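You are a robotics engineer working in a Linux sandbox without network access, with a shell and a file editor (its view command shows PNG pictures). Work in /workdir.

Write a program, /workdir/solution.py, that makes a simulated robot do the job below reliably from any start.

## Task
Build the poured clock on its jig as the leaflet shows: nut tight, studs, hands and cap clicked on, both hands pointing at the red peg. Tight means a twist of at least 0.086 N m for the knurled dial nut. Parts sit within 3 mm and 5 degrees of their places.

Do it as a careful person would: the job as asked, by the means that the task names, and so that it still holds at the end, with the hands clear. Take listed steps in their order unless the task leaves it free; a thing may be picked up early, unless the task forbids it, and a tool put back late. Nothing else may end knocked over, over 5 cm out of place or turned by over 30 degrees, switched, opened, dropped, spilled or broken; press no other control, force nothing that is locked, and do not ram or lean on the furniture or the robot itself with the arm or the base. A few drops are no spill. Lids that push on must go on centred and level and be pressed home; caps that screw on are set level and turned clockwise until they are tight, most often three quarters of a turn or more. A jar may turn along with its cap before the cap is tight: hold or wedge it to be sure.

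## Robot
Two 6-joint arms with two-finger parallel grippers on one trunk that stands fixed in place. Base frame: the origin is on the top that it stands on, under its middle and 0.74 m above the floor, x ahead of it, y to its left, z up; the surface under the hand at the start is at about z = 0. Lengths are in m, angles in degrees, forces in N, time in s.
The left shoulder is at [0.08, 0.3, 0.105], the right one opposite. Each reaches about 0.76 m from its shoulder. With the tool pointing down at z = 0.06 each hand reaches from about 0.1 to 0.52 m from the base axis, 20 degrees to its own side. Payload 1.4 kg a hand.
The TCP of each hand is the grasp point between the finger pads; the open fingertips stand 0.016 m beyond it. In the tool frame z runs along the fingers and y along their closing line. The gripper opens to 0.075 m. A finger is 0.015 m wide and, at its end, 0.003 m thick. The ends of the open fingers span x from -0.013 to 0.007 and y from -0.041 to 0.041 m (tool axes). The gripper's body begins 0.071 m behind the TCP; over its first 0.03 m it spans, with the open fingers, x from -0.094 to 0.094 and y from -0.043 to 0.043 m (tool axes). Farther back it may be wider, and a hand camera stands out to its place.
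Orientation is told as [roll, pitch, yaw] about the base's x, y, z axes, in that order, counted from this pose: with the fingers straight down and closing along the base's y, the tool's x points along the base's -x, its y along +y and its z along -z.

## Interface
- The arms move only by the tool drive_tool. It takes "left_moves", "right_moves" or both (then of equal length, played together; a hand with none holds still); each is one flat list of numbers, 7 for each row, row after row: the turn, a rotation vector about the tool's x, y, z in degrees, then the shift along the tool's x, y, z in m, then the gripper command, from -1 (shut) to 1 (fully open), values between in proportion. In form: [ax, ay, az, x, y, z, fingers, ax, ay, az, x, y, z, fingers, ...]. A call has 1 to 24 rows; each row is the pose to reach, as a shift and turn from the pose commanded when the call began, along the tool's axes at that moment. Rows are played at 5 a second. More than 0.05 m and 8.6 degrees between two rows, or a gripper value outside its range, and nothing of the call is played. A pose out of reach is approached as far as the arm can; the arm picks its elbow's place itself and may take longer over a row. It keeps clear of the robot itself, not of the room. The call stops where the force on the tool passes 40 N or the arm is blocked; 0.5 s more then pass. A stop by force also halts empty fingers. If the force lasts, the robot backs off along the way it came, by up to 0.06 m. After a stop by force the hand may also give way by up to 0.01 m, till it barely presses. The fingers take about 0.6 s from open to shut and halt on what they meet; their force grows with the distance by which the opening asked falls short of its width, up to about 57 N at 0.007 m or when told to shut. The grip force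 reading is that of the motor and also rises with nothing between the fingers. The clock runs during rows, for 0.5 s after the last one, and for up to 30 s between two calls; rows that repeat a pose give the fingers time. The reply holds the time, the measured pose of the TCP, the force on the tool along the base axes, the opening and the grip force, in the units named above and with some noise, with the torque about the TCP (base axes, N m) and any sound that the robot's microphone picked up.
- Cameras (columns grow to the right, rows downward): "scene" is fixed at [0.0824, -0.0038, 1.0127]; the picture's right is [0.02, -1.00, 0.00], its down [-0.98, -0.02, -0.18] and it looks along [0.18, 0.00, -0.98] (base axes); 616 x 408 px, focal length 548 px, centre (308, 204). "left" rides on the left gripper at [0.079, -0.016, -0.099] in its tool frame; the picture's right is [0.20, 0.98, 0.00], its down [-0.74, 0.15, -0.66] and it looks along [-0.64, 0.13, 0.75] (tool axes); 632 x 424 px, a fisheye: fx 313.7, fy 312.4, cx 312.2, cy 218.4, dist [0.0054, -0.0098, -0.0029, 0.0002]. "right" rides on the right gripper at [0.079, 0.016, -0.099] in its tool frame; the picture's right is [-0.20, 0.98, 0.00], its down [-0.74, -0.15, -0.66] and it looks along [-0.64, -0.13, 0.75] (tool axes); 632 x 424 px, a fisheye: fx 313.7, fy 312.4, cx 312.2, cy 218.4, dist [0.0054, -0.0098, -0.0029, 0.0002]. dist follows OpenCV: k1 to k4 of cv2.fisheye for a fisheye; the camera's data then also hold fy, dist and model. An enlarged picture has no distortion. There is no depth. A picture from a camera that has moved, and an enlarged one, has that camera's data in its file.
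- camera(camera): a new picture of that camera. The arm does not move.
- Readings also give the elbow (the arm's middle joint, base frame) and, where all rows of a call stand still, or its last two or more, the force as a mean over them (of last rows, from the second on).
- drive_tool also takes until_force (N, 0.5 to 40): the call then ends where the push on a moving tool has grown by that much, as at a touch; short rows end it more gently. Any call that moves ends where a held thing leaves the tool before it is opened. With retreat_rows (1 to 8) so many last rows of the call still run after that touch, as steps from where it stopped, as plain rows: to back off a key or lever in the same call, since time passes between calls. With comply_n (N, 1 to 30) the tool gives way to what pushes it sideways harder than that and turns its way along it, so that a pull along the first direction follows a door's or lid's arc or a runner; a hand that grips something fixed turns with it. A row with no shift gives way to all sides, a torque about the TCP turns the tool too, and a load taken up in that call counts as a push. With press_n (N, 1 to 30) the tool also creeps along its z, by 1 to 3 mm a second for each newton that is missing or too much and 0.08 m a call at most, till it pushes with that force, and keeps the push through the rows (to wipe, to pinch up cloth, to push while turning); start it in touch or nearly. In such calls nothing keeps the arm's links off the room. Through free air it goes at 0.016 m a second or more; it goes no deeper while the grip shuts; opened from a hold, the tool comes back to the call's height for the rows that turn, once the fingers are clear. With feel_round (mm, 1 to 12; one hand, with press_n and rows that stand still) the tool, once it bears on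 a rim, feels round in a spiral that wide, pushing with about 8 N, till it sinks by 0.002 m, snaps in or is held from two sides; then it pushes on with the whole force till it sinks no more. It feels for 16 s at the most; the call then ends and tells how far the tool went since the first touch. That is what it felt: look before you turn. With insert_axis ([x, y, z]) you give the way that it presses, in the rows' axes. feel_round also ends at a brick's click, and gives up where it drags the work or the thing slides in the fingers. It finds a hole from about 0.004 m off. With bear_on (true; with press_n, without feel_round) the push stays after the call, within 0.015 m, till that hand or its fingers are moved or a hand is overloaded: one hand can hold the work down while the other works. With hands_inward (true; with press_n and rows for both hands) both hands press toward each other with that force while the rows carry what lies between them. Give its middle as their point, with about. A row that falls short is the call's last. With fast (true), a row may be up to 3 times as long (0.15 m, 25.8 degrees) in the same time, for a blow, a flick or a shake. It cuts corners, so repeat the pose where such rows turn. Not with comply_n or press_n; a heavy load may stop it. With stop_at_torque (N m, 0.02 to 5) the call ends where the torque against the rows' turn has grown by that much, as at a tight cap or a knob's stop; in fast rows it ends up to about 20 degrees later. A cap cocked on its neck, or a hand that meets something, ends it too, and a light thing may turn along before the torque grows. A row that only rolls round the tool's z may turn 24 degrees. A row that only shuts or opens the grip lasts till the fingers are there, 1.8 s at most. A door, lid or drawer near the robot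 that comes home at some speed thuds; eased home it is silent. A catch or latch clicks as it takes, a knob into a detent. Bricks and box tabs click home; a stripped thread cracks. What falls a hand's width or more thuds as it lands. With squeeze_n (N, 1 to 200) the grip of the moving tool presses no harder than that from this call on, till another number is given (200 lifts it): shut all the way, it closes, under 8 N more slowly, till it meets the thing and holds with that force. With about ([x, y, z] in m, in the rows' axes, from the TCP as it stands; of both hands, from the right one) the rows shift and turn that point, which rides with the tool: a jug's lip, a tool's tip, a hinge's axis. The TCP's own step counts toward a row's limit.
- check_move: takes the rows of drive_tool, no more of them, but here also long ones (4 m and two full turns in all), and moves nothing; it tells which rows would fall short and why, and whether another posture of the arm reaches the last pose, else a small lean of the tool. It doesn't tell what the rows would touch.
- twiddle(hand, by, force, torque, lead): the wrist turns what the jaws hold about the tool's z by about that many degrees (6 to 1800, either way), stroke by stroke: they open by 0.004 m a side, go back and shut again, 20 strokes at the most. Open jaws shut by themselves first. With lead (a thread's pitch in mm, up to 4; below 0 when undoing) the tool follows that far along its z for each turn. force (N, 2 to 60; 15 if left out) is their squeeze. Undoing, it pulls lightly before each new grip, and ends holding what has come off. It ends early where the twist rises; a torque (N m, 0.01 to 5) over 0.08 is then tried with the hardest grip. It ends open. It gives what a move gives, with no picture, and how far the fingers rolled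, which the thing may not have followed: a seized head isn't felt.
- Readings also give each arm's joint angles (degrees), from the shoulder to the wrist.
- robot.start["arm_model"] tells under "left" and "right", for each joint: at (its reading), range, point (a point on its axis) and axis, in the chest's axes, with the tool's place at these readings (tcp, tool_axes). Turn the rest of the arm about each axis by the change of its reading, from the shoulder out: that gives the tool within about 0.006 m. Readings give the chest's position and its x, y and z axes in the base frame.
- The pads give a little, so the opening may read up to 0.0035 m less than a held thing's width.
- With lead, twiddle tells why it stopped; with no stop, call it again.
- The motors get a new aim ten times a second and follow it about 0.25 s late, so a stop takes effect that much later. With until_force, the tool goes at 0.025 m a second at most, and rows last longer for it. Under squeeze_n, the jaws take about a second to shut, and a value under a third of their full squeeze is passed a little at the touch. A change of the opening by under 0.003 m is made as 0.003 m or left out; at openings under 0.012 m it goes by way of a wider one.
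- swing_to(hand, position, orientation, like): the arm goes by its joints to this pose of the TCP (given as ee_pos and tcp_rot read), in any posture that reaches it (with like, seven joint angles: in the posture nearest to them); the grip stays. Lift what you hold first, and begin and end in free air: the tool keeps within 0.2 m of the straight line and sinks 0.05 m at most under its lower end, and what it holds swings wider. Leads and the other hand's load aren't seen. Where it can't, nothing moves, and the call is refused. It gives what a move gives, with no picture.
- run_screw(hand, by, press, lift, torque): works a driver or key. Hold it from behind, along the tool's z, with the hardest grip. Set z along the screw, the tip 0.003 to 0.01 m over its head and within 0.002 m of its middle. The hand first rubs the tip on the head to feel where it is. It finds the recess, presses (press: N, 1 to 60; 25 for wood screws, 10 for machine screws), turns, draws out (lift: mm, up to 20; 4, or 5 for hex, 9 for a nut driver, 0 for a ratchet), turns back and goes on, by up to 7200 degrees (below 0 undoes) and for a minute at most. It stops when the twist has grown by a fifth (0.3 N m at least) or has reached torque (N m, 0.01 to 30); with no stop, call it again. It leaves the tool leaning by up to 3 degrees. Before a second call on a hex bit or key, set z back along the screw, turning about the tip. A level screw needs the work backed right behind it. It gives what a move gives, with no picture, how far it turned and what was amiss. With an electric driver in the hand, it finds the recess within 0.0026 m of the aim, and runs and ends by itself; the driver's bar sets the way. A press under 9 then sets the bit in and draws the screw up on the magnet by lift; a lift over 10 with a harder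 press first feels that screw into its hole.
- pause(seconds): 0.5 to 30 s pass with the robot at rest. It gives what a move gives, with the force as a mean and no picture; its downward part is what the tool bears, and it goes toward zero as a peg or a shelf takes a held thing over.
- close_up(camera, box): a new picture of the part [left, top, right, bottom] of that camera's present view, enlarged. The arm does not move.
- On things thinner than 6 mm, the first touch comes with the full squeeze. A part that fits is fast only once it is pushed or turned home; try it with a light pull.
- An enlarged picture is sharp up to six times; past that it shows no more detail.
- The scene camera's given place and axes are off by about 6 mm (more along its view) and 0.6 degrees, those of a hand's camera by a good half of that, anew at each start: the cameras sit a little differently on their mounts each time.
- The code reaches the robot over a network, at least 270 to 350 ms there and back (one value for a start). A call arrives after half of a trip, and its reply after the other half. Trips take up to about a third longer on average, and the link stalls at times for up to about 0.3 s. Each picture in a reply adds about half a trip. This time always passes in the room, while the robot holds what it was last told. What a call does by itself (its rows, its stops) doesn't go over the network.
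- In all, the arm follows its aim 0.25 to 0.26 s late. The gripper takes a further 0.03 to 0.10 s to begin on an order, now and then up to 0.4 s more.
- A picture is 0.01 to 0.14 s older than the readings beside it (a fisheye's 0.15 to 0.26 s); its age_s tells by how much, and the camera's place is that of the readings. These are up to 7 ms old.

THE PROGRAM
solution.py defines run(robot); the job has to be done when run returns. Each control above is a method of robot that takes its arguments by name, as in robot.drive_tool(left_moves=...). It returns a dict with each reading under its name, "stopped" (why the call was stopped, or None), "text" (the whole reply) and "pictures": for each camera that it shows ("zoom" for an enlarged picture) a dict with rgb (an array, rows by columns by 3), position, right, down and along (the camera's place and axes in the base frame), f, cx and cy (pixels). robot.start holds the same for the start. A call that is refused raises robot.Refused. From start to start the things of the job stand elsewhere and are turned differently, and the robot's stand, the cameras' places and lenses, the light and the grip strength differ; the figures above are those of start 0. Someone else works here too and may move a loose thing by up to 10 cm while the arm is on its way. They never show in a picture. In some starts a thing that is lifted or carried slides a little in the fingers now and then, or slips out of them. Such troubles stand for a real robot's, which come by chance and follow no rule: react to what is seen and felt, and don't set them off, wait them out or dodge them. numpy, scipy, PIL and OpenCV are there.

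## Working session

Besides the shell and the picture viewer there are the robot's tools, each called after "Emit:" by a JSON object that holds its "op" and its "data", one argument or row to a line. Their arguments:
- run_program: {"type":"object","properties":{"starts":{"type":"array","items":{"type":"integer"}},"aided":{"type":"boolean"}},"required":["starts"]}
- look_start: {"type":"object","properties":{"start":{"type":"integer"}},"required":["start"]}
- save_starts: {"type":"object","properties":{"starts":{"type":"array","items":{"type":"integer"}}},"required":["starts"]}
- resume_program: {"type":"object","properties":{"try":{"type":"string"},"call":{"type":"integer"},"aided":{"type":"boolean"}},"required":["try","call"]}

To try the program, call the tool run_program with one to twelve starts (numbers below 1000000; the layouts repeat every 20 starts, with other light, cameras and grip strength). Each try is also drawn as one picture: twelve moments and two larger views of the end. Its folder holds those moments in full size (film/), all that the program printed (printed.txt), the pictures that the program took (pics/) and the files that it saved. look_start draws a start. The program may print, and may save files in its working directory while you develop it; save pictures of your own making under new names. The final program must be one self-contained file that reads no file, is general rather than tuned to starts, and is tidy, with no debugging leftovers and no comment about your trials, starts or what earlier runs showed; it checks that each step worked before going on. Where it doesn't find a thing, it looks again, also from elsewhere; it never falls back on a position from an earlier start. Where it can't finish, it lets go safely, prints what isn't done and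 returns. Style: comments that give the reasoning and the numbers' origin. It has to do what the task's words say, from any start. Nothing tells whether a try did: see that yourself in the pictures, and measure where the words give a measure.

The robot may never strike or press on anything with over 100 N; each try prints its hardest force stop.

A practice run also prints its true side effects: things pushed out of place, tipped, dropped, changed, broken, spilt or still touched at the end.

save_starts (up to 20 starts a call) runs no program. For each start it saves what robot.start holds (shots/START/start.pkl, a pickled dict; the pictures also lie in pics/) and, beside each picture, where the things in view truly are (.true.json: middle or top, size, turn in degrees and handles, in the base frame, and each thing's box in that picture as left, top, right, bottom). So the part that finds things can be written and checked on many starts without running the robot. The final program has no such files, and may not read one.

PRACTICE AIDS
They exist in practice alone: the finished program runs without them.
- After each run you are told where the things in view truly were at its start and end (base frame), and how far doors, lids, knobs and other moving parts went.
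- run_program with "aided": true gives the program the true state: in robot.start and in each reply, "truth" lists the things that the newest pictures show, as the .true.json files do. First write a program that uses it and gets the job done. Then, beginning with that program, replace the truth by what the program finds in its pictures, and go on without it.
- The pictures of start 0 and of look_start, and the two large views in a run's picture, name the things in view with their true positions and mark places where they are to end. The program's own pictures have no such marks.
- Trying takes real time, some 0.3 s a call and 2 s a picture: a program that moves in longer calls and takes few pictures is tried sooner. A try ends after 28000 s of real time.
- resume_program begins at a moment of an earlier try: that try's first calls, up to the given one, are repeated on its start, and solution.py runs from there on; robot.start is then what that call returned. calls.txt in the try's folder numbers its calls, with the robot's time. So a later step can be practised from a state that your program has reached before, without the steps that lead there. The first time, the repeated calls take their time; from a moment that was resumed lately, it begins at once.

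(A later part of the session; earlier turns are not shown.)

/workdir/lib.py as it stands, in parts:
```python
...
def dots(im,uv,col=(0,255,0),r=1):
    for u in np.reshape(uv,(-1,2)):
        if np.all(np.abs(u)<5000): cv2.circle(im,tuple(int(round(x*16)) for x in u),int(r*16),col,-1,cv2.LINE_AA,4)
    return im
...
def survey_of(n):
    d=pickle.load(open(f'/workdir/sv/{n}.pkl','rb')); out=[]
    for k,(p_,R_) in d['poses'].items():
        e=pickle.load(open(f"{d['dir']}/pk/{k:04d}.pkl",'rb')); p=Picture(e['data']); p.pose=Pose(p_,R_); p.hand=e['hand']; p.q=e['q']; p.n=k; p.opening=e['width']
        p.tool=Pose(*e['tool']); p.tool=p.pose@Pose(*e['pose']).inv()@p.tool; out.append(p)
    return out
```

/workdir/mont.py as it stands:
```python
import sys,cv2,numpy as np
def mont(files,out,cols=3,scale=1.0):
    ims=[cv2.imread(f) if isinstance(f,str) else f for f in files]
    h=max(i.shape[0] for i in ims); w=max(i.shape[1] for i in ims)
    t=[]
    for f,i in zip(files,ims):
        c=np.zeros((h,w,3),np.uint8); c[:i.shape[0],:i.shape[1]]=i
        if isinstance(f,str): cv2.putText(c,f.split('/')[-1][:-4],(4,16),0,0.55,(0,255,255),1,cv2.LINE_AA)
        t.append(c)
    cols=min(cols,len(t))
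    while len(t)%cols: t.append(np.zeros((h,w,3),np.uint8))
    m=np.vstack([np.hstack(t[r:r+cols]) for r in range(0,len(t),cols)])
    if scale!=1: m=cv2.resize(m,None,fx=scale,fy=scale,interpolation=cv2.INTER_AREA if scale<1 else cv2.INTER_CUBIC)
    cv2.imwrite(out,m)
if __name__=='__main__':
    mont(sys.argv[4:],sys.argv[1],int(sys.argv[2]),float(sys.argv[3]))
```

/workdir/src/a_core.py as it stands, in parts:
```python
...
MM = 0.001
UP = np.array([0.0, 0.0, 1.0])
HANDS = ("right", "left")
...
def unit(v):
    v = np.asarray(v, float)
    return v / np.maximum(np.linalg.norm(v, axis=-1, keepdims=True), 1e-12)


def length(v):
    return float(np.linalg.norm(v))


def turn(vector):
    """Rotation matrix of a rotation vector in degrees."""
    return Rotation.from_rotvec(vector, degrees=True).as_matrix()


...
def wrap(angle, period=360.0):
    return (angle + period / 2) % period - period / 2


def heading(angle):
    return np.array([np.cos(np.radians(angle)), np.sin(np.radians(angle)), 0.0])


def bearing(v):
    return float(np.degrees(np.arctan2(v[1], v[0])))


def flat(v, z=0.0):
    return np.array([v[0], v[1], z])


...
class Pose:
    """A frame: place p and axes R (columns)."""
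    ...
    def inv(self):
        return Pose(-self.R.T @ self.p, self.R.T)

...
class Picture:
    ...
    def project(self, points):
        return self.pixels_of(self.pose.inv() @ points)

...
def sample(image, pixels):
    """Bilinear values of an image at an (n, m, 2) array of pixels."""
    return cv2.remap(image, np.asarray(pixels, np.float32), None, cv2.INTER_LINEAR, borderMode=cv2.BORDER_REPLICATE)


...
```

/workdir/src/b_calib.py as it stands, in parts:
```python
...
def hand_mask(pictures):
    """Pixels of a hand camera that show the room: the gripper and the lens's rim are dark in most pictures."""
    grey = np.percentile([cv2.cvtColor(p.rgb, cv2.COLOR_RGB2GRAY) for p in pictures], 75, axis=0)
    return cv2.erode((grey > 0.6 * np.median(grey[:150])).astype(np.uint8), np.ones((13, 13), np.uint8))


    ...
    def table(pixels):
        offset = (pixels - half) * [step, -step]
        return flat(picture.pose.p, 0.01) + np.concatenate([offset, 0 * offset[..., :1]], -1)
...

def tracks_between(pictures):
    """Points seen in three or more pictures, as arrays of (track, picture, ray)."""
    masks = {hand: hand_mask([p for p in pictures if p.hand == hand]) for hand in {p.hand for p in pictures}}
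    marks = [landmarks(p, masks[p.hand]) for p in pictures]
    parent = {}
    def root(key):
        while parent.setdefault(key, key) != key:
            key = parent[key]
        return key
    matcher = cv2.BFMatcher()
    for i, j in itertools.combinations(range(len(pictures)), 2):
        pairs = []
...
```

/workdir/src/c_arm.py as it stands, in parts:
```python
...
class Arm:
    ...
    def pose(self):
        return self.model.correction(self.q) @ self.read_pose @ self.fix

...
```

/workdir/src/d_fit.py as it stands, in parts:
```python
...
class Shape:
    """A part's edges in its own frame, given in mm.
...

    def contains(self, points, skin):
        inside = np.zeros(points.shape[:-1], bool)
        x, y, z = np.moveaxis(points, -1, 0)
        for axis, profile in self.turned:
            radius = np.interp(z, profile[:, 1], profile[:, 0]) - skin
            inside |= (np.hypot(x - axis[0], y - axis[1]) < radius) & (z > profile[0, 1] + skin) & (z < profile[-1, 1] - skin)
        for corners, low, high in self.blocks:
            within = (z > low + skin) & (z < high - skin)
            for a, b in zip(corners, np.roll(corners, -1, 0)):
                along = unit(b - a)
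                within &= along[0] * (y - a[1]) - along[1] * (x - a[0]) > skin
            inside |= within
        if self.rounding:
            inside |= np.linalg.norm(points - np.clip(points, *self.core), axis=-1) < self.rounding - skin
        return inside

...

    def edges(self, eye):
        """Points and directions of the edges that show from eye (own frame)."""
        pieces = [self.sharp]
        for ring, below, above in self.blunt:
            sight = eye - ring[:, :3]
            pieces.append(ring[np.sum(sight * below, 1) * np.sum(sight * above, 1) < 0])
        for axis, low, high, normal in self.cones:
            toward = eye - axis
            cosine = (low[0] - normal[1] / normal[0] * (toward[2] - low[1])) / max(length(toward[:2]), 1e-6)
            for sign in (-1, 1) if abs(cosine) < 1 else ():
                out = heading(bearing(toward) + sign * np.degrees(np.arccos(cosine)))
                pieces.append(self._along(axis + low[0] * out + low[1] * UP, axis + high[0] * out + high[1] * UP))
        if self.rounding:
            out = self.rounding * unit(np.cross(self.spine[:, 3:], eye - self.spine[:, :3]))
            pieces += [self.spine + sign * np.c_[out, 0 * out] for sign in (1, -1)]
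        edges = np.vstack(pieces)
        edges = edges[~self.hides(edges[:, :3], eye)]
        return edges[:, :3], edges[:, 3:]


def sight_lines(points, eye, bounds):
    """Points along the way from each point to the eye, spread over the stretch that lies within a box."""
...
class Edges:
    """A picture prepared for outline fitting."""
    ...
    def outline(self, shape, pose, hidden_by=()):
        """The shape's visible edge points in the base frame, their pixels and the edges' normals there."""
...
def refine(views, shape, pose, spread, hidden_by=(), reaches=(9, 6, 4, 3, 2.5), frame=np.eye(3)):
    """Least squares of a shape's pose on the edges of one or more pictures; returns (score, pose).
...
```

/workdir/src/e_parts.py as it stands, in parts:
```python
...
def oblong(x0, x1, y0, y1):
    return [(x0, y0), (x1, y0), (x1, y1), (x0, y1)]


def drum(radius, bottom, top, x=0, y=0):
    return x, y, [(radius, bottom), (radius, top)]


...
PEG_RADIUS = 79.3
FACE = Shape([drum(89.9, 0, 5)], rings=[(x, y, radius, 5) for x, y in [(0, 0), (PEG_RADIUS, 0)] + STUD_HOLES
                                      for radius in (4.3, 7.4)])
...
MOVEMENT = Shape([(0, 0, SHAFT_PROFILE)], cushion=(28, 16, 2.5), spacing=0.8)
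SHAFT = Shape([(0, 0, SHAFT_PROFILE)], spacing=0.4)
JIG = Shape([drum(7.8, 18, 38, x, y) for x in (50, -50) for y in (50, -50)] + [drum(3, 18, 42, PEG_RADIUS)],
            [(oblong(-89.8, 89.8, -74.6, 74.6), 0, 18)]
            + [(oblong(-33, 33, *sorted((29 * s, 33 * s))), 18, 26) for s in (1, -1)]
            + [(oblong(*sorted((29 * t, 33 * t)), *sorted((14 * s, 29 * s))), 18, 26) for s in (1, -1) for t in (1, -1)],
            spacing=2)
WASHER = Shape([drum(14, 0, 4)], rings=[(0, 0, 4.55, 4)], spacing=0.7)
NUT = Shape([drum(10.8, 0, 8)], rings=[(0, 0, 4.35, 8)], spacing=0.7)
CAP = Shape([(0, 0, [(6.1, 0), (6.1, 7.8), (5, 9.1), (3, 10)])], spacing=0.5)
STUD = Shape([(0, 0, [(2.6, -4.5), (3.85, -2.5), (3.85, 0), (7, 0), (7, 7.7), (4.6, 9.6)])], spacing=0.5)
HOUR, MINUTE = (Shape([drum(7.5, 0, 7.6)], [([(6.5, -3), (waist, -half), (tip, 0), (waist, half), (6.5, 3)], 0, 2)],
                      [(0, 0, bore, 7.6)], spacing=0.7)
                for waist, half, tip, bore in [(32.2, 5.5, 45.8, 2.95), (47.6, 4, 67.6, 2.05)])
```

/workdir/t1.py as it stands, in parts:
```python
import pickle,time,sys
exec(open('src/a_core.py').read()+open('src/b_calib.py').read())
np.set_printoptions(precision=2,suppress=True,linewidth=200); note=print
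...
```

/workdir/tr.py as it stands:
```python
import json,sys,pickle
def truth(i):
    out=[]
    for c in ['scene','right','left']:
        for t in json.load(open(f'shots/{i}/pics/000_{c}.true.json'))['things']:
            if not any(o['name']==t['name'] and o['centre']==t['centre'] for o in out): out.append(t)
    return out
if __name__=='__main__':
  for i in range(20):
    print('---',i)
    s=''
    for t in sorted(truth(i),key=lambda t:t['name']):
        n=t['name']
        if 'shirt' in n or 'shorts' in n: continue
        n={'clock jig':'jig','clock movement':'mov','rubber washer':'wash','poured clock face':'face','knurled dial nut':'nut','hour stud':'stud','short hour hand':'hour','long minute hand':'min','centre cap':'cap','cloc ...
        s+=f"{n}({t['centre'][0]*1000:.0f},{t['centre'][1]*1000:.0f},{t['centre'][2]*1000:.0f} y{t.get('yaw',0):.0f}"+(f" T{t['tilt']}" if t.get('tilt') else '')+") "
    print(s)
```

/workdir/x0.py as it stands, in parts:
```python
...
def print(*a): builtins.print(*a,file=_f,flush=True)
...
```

View /workdir/v/a.png

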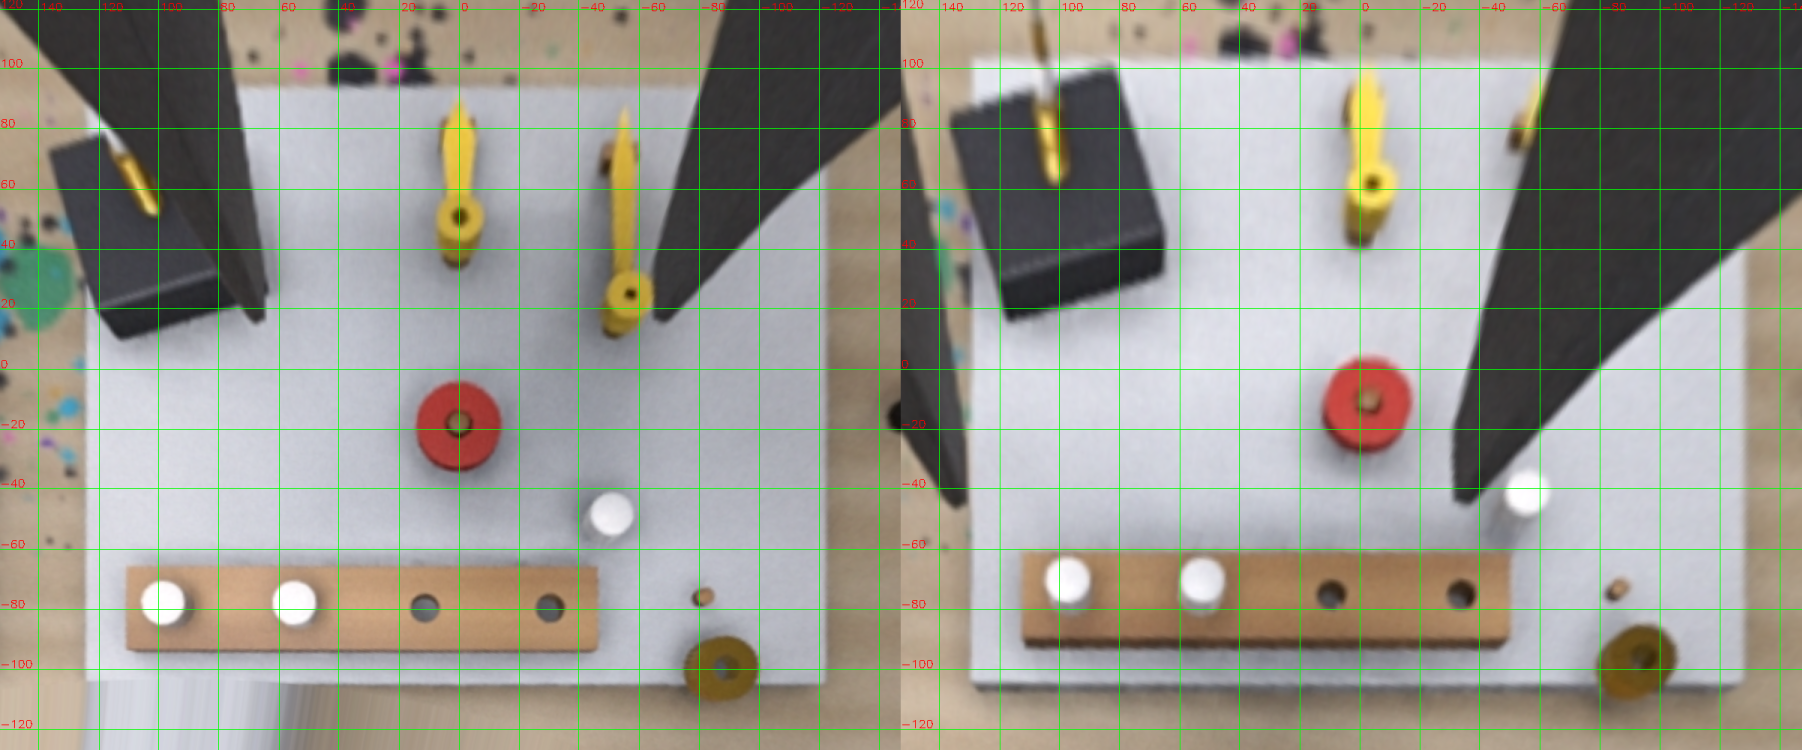

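```bash
cd /workdir && python3 - <<'EOF'
import re
s=open('src/d_fit.py').read()
a=s.index('    def contains(self'); b=s.index('    def edges(self, eye)')
s=s[:a]+'''    def distance(self, points):
        """Roughly how far the points (own frame) lie outside the shape; below 0 inside it."""
        x, y, z = np.moveaxis(points, -1, 0)
        solids = []
        for axis, profile in self.turned:
            radius = np.interp(z, profile[:, 1], profile[:, 0])
            solids.append(np.max([np.hypot(x - axis[0], y - axis[1]) - radius, profile[0, 1] - z, z - profile[-1, 1]], 0))
        for corners, low, high in self.blocks:
            sides = zip(corners, unit(np.roll(corners, -1, 0) - corners))
            solids.append(np.max([along[1] * (x - a[0]) - along[0] * (y - a[1]) for a, along in sides] + [low - z, z - high], 0))
        if self.rounding:
            solids.append(np.linalg.norm(points - np.clip(points, *self.core), axis=-1) - self.rounding)
        return np.min(solids, 0)

    def hides(self, points, eye, skin=0.05 * MM):
        """Which points the shape hides from the eye (own frame)."""
        if not (self.turned or self.blocks):
            return np.zeros(len(points), bool)
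        return (self.distance(sight_lines(points, eye, self.bounds + [[-MM], [MM]])) < -skin).any(1)

'''+s[b:]
open('src/d_fit.py','w').write(s)
s=open('src/e_parts.py').read()
s=s.replace("[drum(3, 18, 42, PEG_RADIUS)]","[(PEG_RADIUS, 0, [(3, 18), (3, 42), (1.5, 46)])]")
s+='''# The parts board: its rack for the studs, and the rests and pins of the washer, the two hands and the nut.
RACK_HOLES = [(-80, y) for y in (95, 53, 11, -31)]
BOARD = Shape([drum(10, 9, 16, -20, 0), drum(3, 16, 21, -20, 0), drum(2.8, 9, 15, -75, -85)]
              + [drum(5.8, 9, 16, x, y) for x, y in [(46, 0), (78, 0), (21, -54), (68, -54)]],
              [(oblong(-104.8, 104.8, -129.8, 129.8), 0, 9), (oblong(-94, -66, -46, 110), 9, 17.5)],
              [(x, y, 5, 17.5) for x, y in RACK_HOLES], spacing=2.5)
'''
open('src/e_parts.py','w').write(s)
s=open('src/b_calib.py').read()
s=s.replace('''def tracks_between(pictures):''','''def tracks_between(pictures, masks):''').replace('''    masks = {hand: hand_mask([p for p in pictures if p.hand == hand]) for hand in {p.hand for p in pictures}}
''','')
open('src/b_calib.py','w').write(s)
EOF
cat > src/g_find.py <<'EOF'


# ---------------------------------------------------------------- finding things

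# Colours as log brightness, log red/green and log green/blue, counted from the table's own colour, which takes
# out the light and the camera's cast. Each entry: the mean as measured in pictures, and a generous spread.
TINT = np.array([[1 / 3, 1 / 3, 1 / 3], [1, -1, 0], [0, 1, -1]], np.float32)
WOOD = (-0.28, 0.19, 0.17), (0.35, 0.08, 0.09)
GREY = (0.15, -0.10, -0.18), (0.35, 0.06, 0.08)
WHITE = (0.65, -0.10, -0.16), (0.35, 0.07, 0.10)
BLACK = (-1.05, -0.09, -0.21), (0.40, 0.08, 0.12)
RED = (-0.50, 0.86, -0.06), (0.50, 0.30, 0.20)
BLUE = (-0.05, -0.70, -0.40), (0.45, 0.35, 0.20)
YELLOW = (-0.02, 0.08, 0.86), (0.30, 0.12, 0.25)
BRASS = (-0.55, 0.13, 0.70), (0.45, 0.12, 0.28)


class Kind:
    """A kind of thing: how it looks, and how it can rest.

    cut: the height (mm, own frame) whose section shows best from above; level: about where that lies over the table.
    period: degrees of turn after which it looks the same (0: it is round); mark: points (mm) that are red.
    rests: heights (mm) of its own rest's top, where it has one; tumbles: it may lie on its side or its head.
    """

    def __init__(self, name, shape, colour, cut, level, period=0, mark=None, rests=(), tumbles=False, count=1):
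        self.name, self.shape, self.colour, self.period = name, shape, colour, period
        self.cut, self.level, self.rests = cut * MM, level * MM, [z * MM for z in rests]
        self.mark = None if mark is None else np.array(mark) * MM
        self.tumbles, self.count = tumbles, count
        self.middle = UP * shape.bounds[:, 2].mean() if tumbles else np.zeros(3)

    def resting(self, place, R):
        """The pose with these axes in which it rests on place, its middle straight above."""
        return Pose(place - flat(R @ self.middle, (self.shape.points @ R[2]).min()), R)

    def postures(self, step):
        """Axes in which it can rest; step: degrees between the headings that are tried."""
        if not self.tumbles:
            return [turn(UP * yaw) for yaw in np.arange(0, self.period or 1, step)]
        return [np.eye(3), turn([0, 180, 0])] + [turn(UP * yaw) @ turn([0, 90, 0]) for yaw in np.arange(0, 360, step)]


PEG_MARK = [(PEG_RADIUS, 0, z) for z in range(26, 44, 3)]
RING_MARK = [np.array([PEG_RADIUS, 0, 5]) + 5.8 * heading(angle) for angle in range(0, 360, 45)]
KINDS = {kind.name: kind for kind in [
    Kind("jig", JIG, WOOD, 17, 18, 360, PEG_MARK), Kind("board", BOARD, GREY, 8, 12, 360),
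    Kind("face", FACE, BLUE, 4, 36, 360, RING_MARK, rests=[31]), Kind("movement", MOVEMENT, BLACK, 13, 18, 90),
    Kind("washer", WASHER, RED, 3, 18, rests=[16]), Kind("nut", NUT, BRASS, 7, 12, tumbles=True),
    Kind("hour hand", HOUR, YELLOW, 1, 18, 360, rests=[16]), Kind("minute hand", MINUTE, YELLOW, 1, 18, 360, rests=[16]),
    Kind("stud", STUD, WHITE, 4, 18, tumbles=True, count=4), Kind("cap", CAP, BLACK, 5, 12, tumbles=True)]}

CELL = 1.5 * MM
GRID = np.stack(np.meshgrid(np.arange(0.07, 0.50, CELL), np.arange(-0.58, 0.52, CELL), [0.0], indexing="ij"), -1)[:, :, 0]


def tints(picture):
    return np.log(picture.rgb.astype(np.float32) + 8) @ TINT.T


def likeness(tint, colour):
    mean, spread = np.array(colour, np.float32)
    return np.exp(-0.5 * (((tint - mean) / spread) ** 2).sum(-1))


class Overview:
    """Plain pictures from several places, taken together.

    masks: for each hand, the pixels that show the room; table: for each hand, the table's tint.
    """

    def __init__(self, pictures, masks, table):
        self.pictures, self.masks = pictures, masks
        self.tints = [tints(picture) - table[picture.hand] for picture in pictures]
        self.edges = [Edges(picture) for picture in pictures]
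        self.levels = {}

    def sights(self, points):
        """For each picture: the pixels of an (n, m, 3) array of points, and a weight for how well it shows them."""
        for picture in self.pictures:
            pixels = picture.project(points).astype(np.float32)
            away = points - picture.pose.p
            weight = (away[..., 2] / np.sum(away ** 2, -1)) ** 2
            yield pixels, (weight * cv2.remap(self.masks[picture.hand], pixels, None, cv2.INTER_NEAREST)).astype(np.float32)

    def votes(self, sights, colour):
        """How far the pictures agree that each point has this colour (0 to 1)."""
        total = sum(weight * sample(likeness(tint, colour), pixels) for tint, (pixels, weight) in zip(self.tints, sights))
        return total / (sum(weight for _, weight in sights) + 2.0)

    def candidates(self, kind, count):
        """Poses at which the kind's colour fills its outline and stops there, best first."""
        if kind.level not in self.levels:
            self.levels[kind.level] = list(self.sights(GRID + UP * kind.level))
        votes = self.votes(self.levels[kind.level], kind.colour)
        band = 5 * MM
        half = int((np.linalg.norm(kind.shape.points[:, :2], axis=1).max() + band) / CELL) + 1
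        patch = GRID[:2 * half + 1, :2 * half + 1] - GRID[half, half] + UP * kind.cut
        postures = [np.eye(3)] if kind.tumbles or kind.shape is FACE else kind.postures(5)
        responses = []
        for R in postures:
            distance = kind.shape.distance(patch @ R)
            inside, around = distance < 0, (distance > CELL) & (distance < band)
            responses.append(cv2.filter2D(votes, -1, (inside / inside.sum() - around / around.sum()).astype(np.float32)))
        best, which, found = np.max(responses, 0), np.argmax(responses, 0), []
        for _ in range(count):
            peak = np.unravel_index(best.argmax(), best.shape)
            found.append((float(best[peak]), Pose(GRID[peak], postures[which[peak]])))
            best[np.linalg.norm(GRID - GRID[peak], axis=-1) < max(0.7 * half * CELL, 0.011)] = -1
        return found

    def redness(self, kind, pose):
        return float(self.votes(list(self.sights((pose @ kind.mark)[None])), RED).mean())

    def views(self, point, count=5):
        """The pictures that show a point best."""
        weights = np.array([weight[0, 0] for _, weight in self.sights(point[None, None])])
        return [self.edges[i] for i in np.argsort(-weights)[:count] if weights[i] > 0]
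EOF
cat > t12.py <<'EOF'
from lib import *
from tr import truth
import time
NM={'jig':'clock jig','movement':'clock movement','washer':'rubber washer','face':'poured clock face','nut':'knurled dial nut','stud':'hour stud','hour hand':'short hour hand','minute hand':'long minute hand','cap':'centre cap','board':'clock parts board'}
def overview(n):
    P=survey_of(n); M={h:hand_mask([p for p in P if p.hand==h]) for h in HANDS}; tab={}
    for h in HANDS:
        v=[]
        for p in P:
            if p.hand!=h: continue
            uv=p.project(GRID[::4,::4]).astype(np.float32); v.append(sample(tints(p),uv)[cv2.remap(M[h],uv,None,cv2.INTER_NEAREST)>0])
        tab[h]=np.median(np.vstack(v),0)
    return Overview(P,M,tab)
if __name__=='__main__':
  for n in [0,1,2,3,4,5,7,9,10,11]:
    t=time.time(); o=overview(n); T=truth(n); s=f'{n}:'
    for k in KINDS.values():
        c=o.candidates(k,k.count+2); tr=[np.array(t['centre']) for t in T if t['name']==NM[k.name]]
        off={'hour hand':.018,'minute hand':.029}.get(k.name,0)
        s+=f' {k.name[:4]}['+' '.join(f"{sc*100:.0f}"+('*' if min(length((P@[off,0,0]-x)[:2]) for x in tr)<.008 else '') for sc,P in c)+']'
    print(s,f'{time.time()-t:.0f}s')
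EOF
python3 t12.py
```

```text
0: jig[66* 20 20] boar[60* 28 23] face[52* 15 14] move[39* 20 15] wash[78* 11 10] nut[64* 28 26] hour[58* 55 48*] minu[60* 47 46*] stud[58* 46* 42* 36* 24 20] cap[54* 41 34] 11s
1: jig[66* 21 19] boar[64* 28 25] face[53* 15 14] move[54* 23 18] wash[80* 13 11] nut[60* 32 30] hour[59* 49 47*] minu[53* 46 44*] stud[60* 54* 50* 29* 17 17] cap[52 49* 39] 10s
2: jig[62* 19 19] boar[64* 29 23] face[54* 15 14] move[29* 21 20] wash[78* 12 10] nut[62* 27 26] hour[54* 47 46*] minu[52* 43 40*] stud[53* 42* 41* 33* 19 18] cap[47* 43 38] 8s
3: jig[65* 20 20] boar[70* 30 29] face[53* 15 14] move[60* 21 20] wash[80* 13 10] nut[64* 28 26] hour[60* 51 48*] minu[59* 48 45*] stud[59* 55* 47* 37* 20 19] cap[53* 39 38] 8s
4: jig[63* 20 16] boar[57* 37 30] face[51* 19 16] move[39* 23 17] wash[75* 11 11] nut[37* 21 18] hour[46* 42 39] minu[52* 43* 36] stud[37* 34* 29* 26* 24 23] cap[45* 36 33] 8s
5: jig[63* 19 18] boar[57* 27 25] face[51* 15 15] move[49* 20 16] wash[78* 13 10] nut[63* 30 27] hour[49* 45 40*] minu[51* 41* 39] stud[56* 55* 46* 43* 21 19] cap[58* 38 31] 8s
7: jig[62* 20 17] boar[64* 28 25] face[55* 15 15] move[50* 22 18] wash[80* 13 11] nut[64* 30 28] hour[59* 51 47*] minu[55* 46 44*] stud[62* 48* 30* 30* 21 20] cap[56* 47 38] 8s
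9: jig[63* 18 18] boar[63* 29 24] face[50* 14 14] move[39* 21 17] wash[78* 12 10] nut[63* 30 26] hour[54* 47 45*] minu[52* 43 40*] stud[44* 42* 36* 35* 23 23] cap[48* 44 37] 8s
10: jig[65* 20 19] boar[64* 28 23] face[53* 15 15] move[37* 22 20] wash[81* 13 11] nut[70* 30 28] hour[60* 54 51*] minu[60* 47 46*] stud[62* 61* 45* 30* 26 21] cap[57* 38 38] 8s
11: jig[65* 19 19] boar[60* 27 22] face[54* 16 13] move[36* 20 17] wash[79* 12 11] nut[66* 28 26] hour[58* 54 46*] minu[62* 49* 45] stud[65* 41* 34* 34* 28 26] cap[65* 40 35] 8s
```

```bash
cd /workdir && python3 - <<'EOF'
s=open('src/g_find.py').read()
s=s.replace('''rests: heights (mm) of its own rest's top, where it has one; tumbles: it may lie on its side or its head.''','''rest: height (mm) of what it lies on, where that is none of the things; tumbles: it may lie on its side or its head.''')
s=s.replace("mark=None, rests=(), tumbles","mark=None, rest=None, tumbles").replace("self.cut, self.level, self.rests = cut * MM, level * MM, [z * MM for z in rests]","self.cut, self.level, self.rest = cut * MM, level * MM, rest")
s=s.replace(", rests=[16]","").replace("rests=[31]","rest=31").replace('360, PEG_MARK)','360, PEG_MARK, rest=0)').replace('GREY, 8, 12, 360)','GREY, 8, 12, 360, rest=0)')
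s=s.replace('''Kind("hour hand", HOUR, YELLOW, 1, 18, 360), Kind("minute hand", MINUTE, YELLOW, 1, 18, 360),''','''Kind("minute hand", MINUTE, YELLOW, 1, 18, 360), Kind("hour hand", HOUR, YELLOW, 1, 18, 360),''')
s+='''
    def find(self, kind, count, others):
        """Up to count poses of this kind among the other things: by colour first, then by outlines."""
        found = []
        for response, first in self.candidates(kind, count + 3):
            if response < 0.12:
                break
            if kind.mark is not None:
                turns = np.arange(0, 360, 3 if kind.shape is FACE else 180)
                first = max((Pose(flat(first.p, kind.rest * MM), turn(UP * a) @ first.R) for a in turns),
                            key=lambda pose: self.redness(kind, pose))
            views = self.views(flat(first.p, kind.level))
            guesses = [pose for z in levels_under(kind, first.p, others)
                       for pose in postures_at(kind, flat(first.p, z), first.R, others, 60)]
            tilt = 4 if kind.shape is MOVEMENT else 0.3
            fits = [refine(views, kind.shape, pose, [tilt, tilt, 15, 5, 5, 0.6 * tilt], reaches=(9, 7, 5, 3.5, 2.5))
                    for pose in guesses]
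            score, pose = max(fits, key=lambda fit: fit[0])
            found.append((score, response, pose))
        return sorted(found, key=lambda entry: -entry[0] - entry[1])


class Thing:
    def __init__(self, kind, pose):
        self.kind, self.shape, self.pose = kind, kind.shape, pose


def gaps(points, things):
    """How far each point lies from the table and from the things."""
    nearest = points[..., 2]
    for thing in things:
        nearest = np.minimum(nearest, thing.shape.distance(thing.pose.inv() @ points))
    return nearest


def levels_under(kind, place, things):
    """The heights of the surfaces on which this kind could rest at place."""
    if kind.rest is not None:
        return [kind.rest * MM]
    radius = -0.6 * kind.shape.bounds[0, 0]
    spots = flat(place) + radius * np.array([np.zeros(3)] + [heading(angle) for angle in range(0, 360, 45)])
    heights = np.arange(-0.25, 60, 0.5) * MM
    solid = gaps(spots[:, None] + heights[:, None] * UP, things) < 0
    return np.unique((solid * (heights + 0.25 * MM)).max(1))


def postures_at(kind, place, R, things, step):
    """The poses in which this kind could rest on place; R serves for those that cannot tumble."""
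    poses = [kind.resting(place, axes) for axes in (kind.postures(step) if kind.tumbles else [R])]
    if kind.shape is STUD:
        poses += [Pose(hole) for thing in things if thing.shape is BOARD for hole in rack_holes(thing)
                  if length(hole - place) < 6 * MM]
    return poses


def rack_holes(board):
    return [board.pose @ (np.array([x, y, 17.5]) * MM) for x, y in RACK_HOLES]
'''
open('src/g_find.py','w').write(s)
EOF
cat > t13.py <<'EOF'
from t12 import *
for n in map(int,sys.argv[1:]):
    t=time.time(); o=overview(n); T=truth(n); s=f'{n}:'; things=[]
    for k in KINDS.values():
        c=o.find(k,k.count,[x for x in things if x.kind.rest==0]); tr=[t for t in T if t['name']==NM[k.name]]
        mid=k.shape.bounds.mean(0)*[k.period==360 and k.rest is None,0,1]
        s+=f' {k.name[:4]}['
        for sc,r,P in c[:k.count+1]:
            t_=min(tr,key=lambda x:length(P@mid-x['centre'])); d=P@mid-t_['centre']
            tilt=np.degrees(np.arccos(P.R[2,2]))
            s+=f"{sc*100:.0f}+{r*100:.0f}"+((f"*{length(d[:2])*1000:.0f}"+(f"z{d[2]*1000:.0f}" if abs(d[2])>.002 else '')+(f"T{tilt:.0f}/{t_.get('tilt',0):.0f}" if abs(tilt-(t_.get('tilt') or 0))>4 else '')+(f"y{wrap(bearing(P.R[:,0])-90-t_['yaw'],k.period):.0f}" if k.period and abs(wrap(bearing(P.R[:,0])-90-t_['yaw'],k.period))>1.5 else '')) if length(d[:2])<.008 else '')+' '
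        s=s[:-1]+']'; things+=[Thing(k,P) for _,_,P in c[:k.count]]
    print(s,f'{time.time()-t:.0f}s',flush=True)
EOF
export OMP_NUM_THREADS=1; python3 t13.py 0 1 2 3 4 > o1.txt 2>&1 & python3 t13.py 5 7 9 10 11 > o2.txt 2>&1; wait; cat o1.txt o2.txt
```

```text
0: jig[55+66*0 1+20] boar[65+60*1 7+28] face[85+52*1 3+15] move[76+39*1 5+20] wash[93+78*1] nut[88+64*1T180/0 42+26] minu[70+60*1 48+47] hour[74+58*1 67+55] stud[89+58*1 83+46*1 79+36*1 40+42*1T0/92 16+24] cap[92+54*1 53+34] 111s
1: jig[63+66*1 5+21] boar[71+64*2 14+28] face[85+53*1 0+15] move[81+54*1 16+23] wash[89+80*2 15+13] nut[86+60*2T180/0 45+32] minu[70+53*1 42+46] hour[76+59*1 68+49] stud[90+60*2 87+50*1 81+54*2 61+29*1T0/180 19+17] cap[72+39 59+49*6T90/0] 107s
2: jig[65+62*1 4+19] boar[70+64*1 25+19] face[88+54*0 5+14] move[49+29*2 17+21] wash[94+78*2] nut[86+62*2T180/0 48+27] minu[75+52*2 46+43] hour[75+54*2 72+47] stud[77+53*2 82+42*1 54+33*2 38+41*2T0/91 13+18] cap[93+47*2 53+38] 106s
3: jig[63+65*1 5+20] boar[65+70*0 13+30] face[86+53*1 3+14] move[61+60*2z-3T3/10 14+19] wash[94+80*0 13+13] nut[90+64*0T180/0 48+28] minu[76+59*0 52+48] hour[77+60*1 70+51] stud[89+59*0 89+55*0 84+47*0 61+37*1 14+18] cap[90+53*0 55+38] 112s
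4: jig[68+63*1 0+20] boar[70+57*1 8+37] face[87+51*1 17+19] move[81+39*0 17+23] wash[88+75*1] nut[80+37*1 50+21] minu[81+52*1 51+36] hour[74+46*0 46+39] stud[82+26*1 66+34*1 40+37*1 20+29*3T180/92 25+23] cap[94+45*1 48+36] 122s
5: jig[59+63*0 4+18] boar[35+57*0y-180 24+25] face[84+51*0 7+15] move[79+49*1 14+20] wash[78+78*1z-7 -6+13] nut[87+63*0T180/0 60+19*6T180/0] minu[50+51*1z-8y3 37+41*7y-179] hour[61+49*5z-8 53+45] stud[76+55*1z-4 75+56*1z-4 67+46*1z-4 65+43*0 19+21] cap[95+58*1 68+31] 90s
7: jig[64+62*1 2+20] boar[67+64*2 14+28] face[86+55*1 4+15] move[77+50*1 11+22] wash[94+80*2 19+13] nut[87+64*2T180/0 44+28] minu[71+55*2 45+46] hour[74+59*1 68+51] stud[90+62*2 86+48*2 61+30*2T0/180 57+30*2T0/92 12+21] cap[93+56*3 50+47] 109s
9: jig[64+63*0 1+18] boar[66+63*0 8+29] face[87+50*1 4+14] move[74+39*1 18+16] wash[94+78*0] nut[82+63*0T180/0 42+30] minu[75+52*1 46+43] hour[75+54*1 71+47] stud[84+44*0 81+35*0 71+42*0 48+36*2T0/92 19+23] cap[93+48*0 36+44] 107s
10: jig[66+65*1 2+19] boar[34+64*1y180 16+28] face[87+53*0 8+15] move[77+37*0 20+20] wash[84+81*1z-7 -7+13] nut[84+70*1T180/0 54+30] minu[69+60*4z-8 38+47] hour[64+60*2z-8 61+54] stud[79+62*0z-4 79+61*0z-4 67+45*2z-4 45+30*1T0/92 36+21] cap[92+57*1 56+38] 110s
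11: jig[63+65*1 4+19] boar[36+60*1y180 12+27] face[82+54*2 4+16] move[77+36*1 13+20] wash[75+79*3z-7 -11+12] nut[91+66*1T180/0 45+26] minu[71+62*4z-8 35+45] hour[64+54 55+58*3z-8] stud[86+65*1 55+41*3z-4 54+34*1 48+34*0T0/180 14+28] cap[90+65*1 41+40] 122s
```

```bash
cd /workdir && cat > t14.py <<'EOF'
from t12 import *
ims=[]
for n,xy in ((1,(152,-271,0)),(7,(150,-321,0)),(0,(275,-307,9)),(4,(205,-216,9))):
    o=overview(n); k=KINDS['stud']; pl=np.array(xy)*MM; V=o.views(pl+UP*.007)
    fits=[refine(V,k.shape,P,[.3,.3,15,5,5,.2],reaches=(9,7,5,3.5,2.5)) for P in postures_at(k,pl,None,[],60)]
    print([round(f[0],2) for f in fits]); P=max(fits[1:],key=lambda f:f[0])[1]
    for e in V:
        p=e.picture; c=p.project(pl+UP*.007); S=7; o_=c-20
        im=cv2.warpAffine(bgr(p,1,False),np.array([[S,0,-o_[0]*S],[0,S,-o_[1]*S]],float),(280,280),flags=cv2.INTER_CUBIC)
        ims.append(dots(im,(e.outline(STUD,P)[1]-o_)*S))
mont(ims,'v/a.png',5,1)
EOF
python3 t14.py
```

```text
[0.49, 0.53, 0.31, 0.31, 0.31, 0.25, 0.23, 0.28]
[0.57, 0.5, 0.32, 0.26, 0.21, 0.17, 0.16, 0.18]
[0.39, 0.33, 0.24, 0.24, 0.3, 0.18, 0.27, 0.37]
[0.38, 0.41, 0.17, 0.25, 0.3, 0.16, 0.38, 0.4]
```

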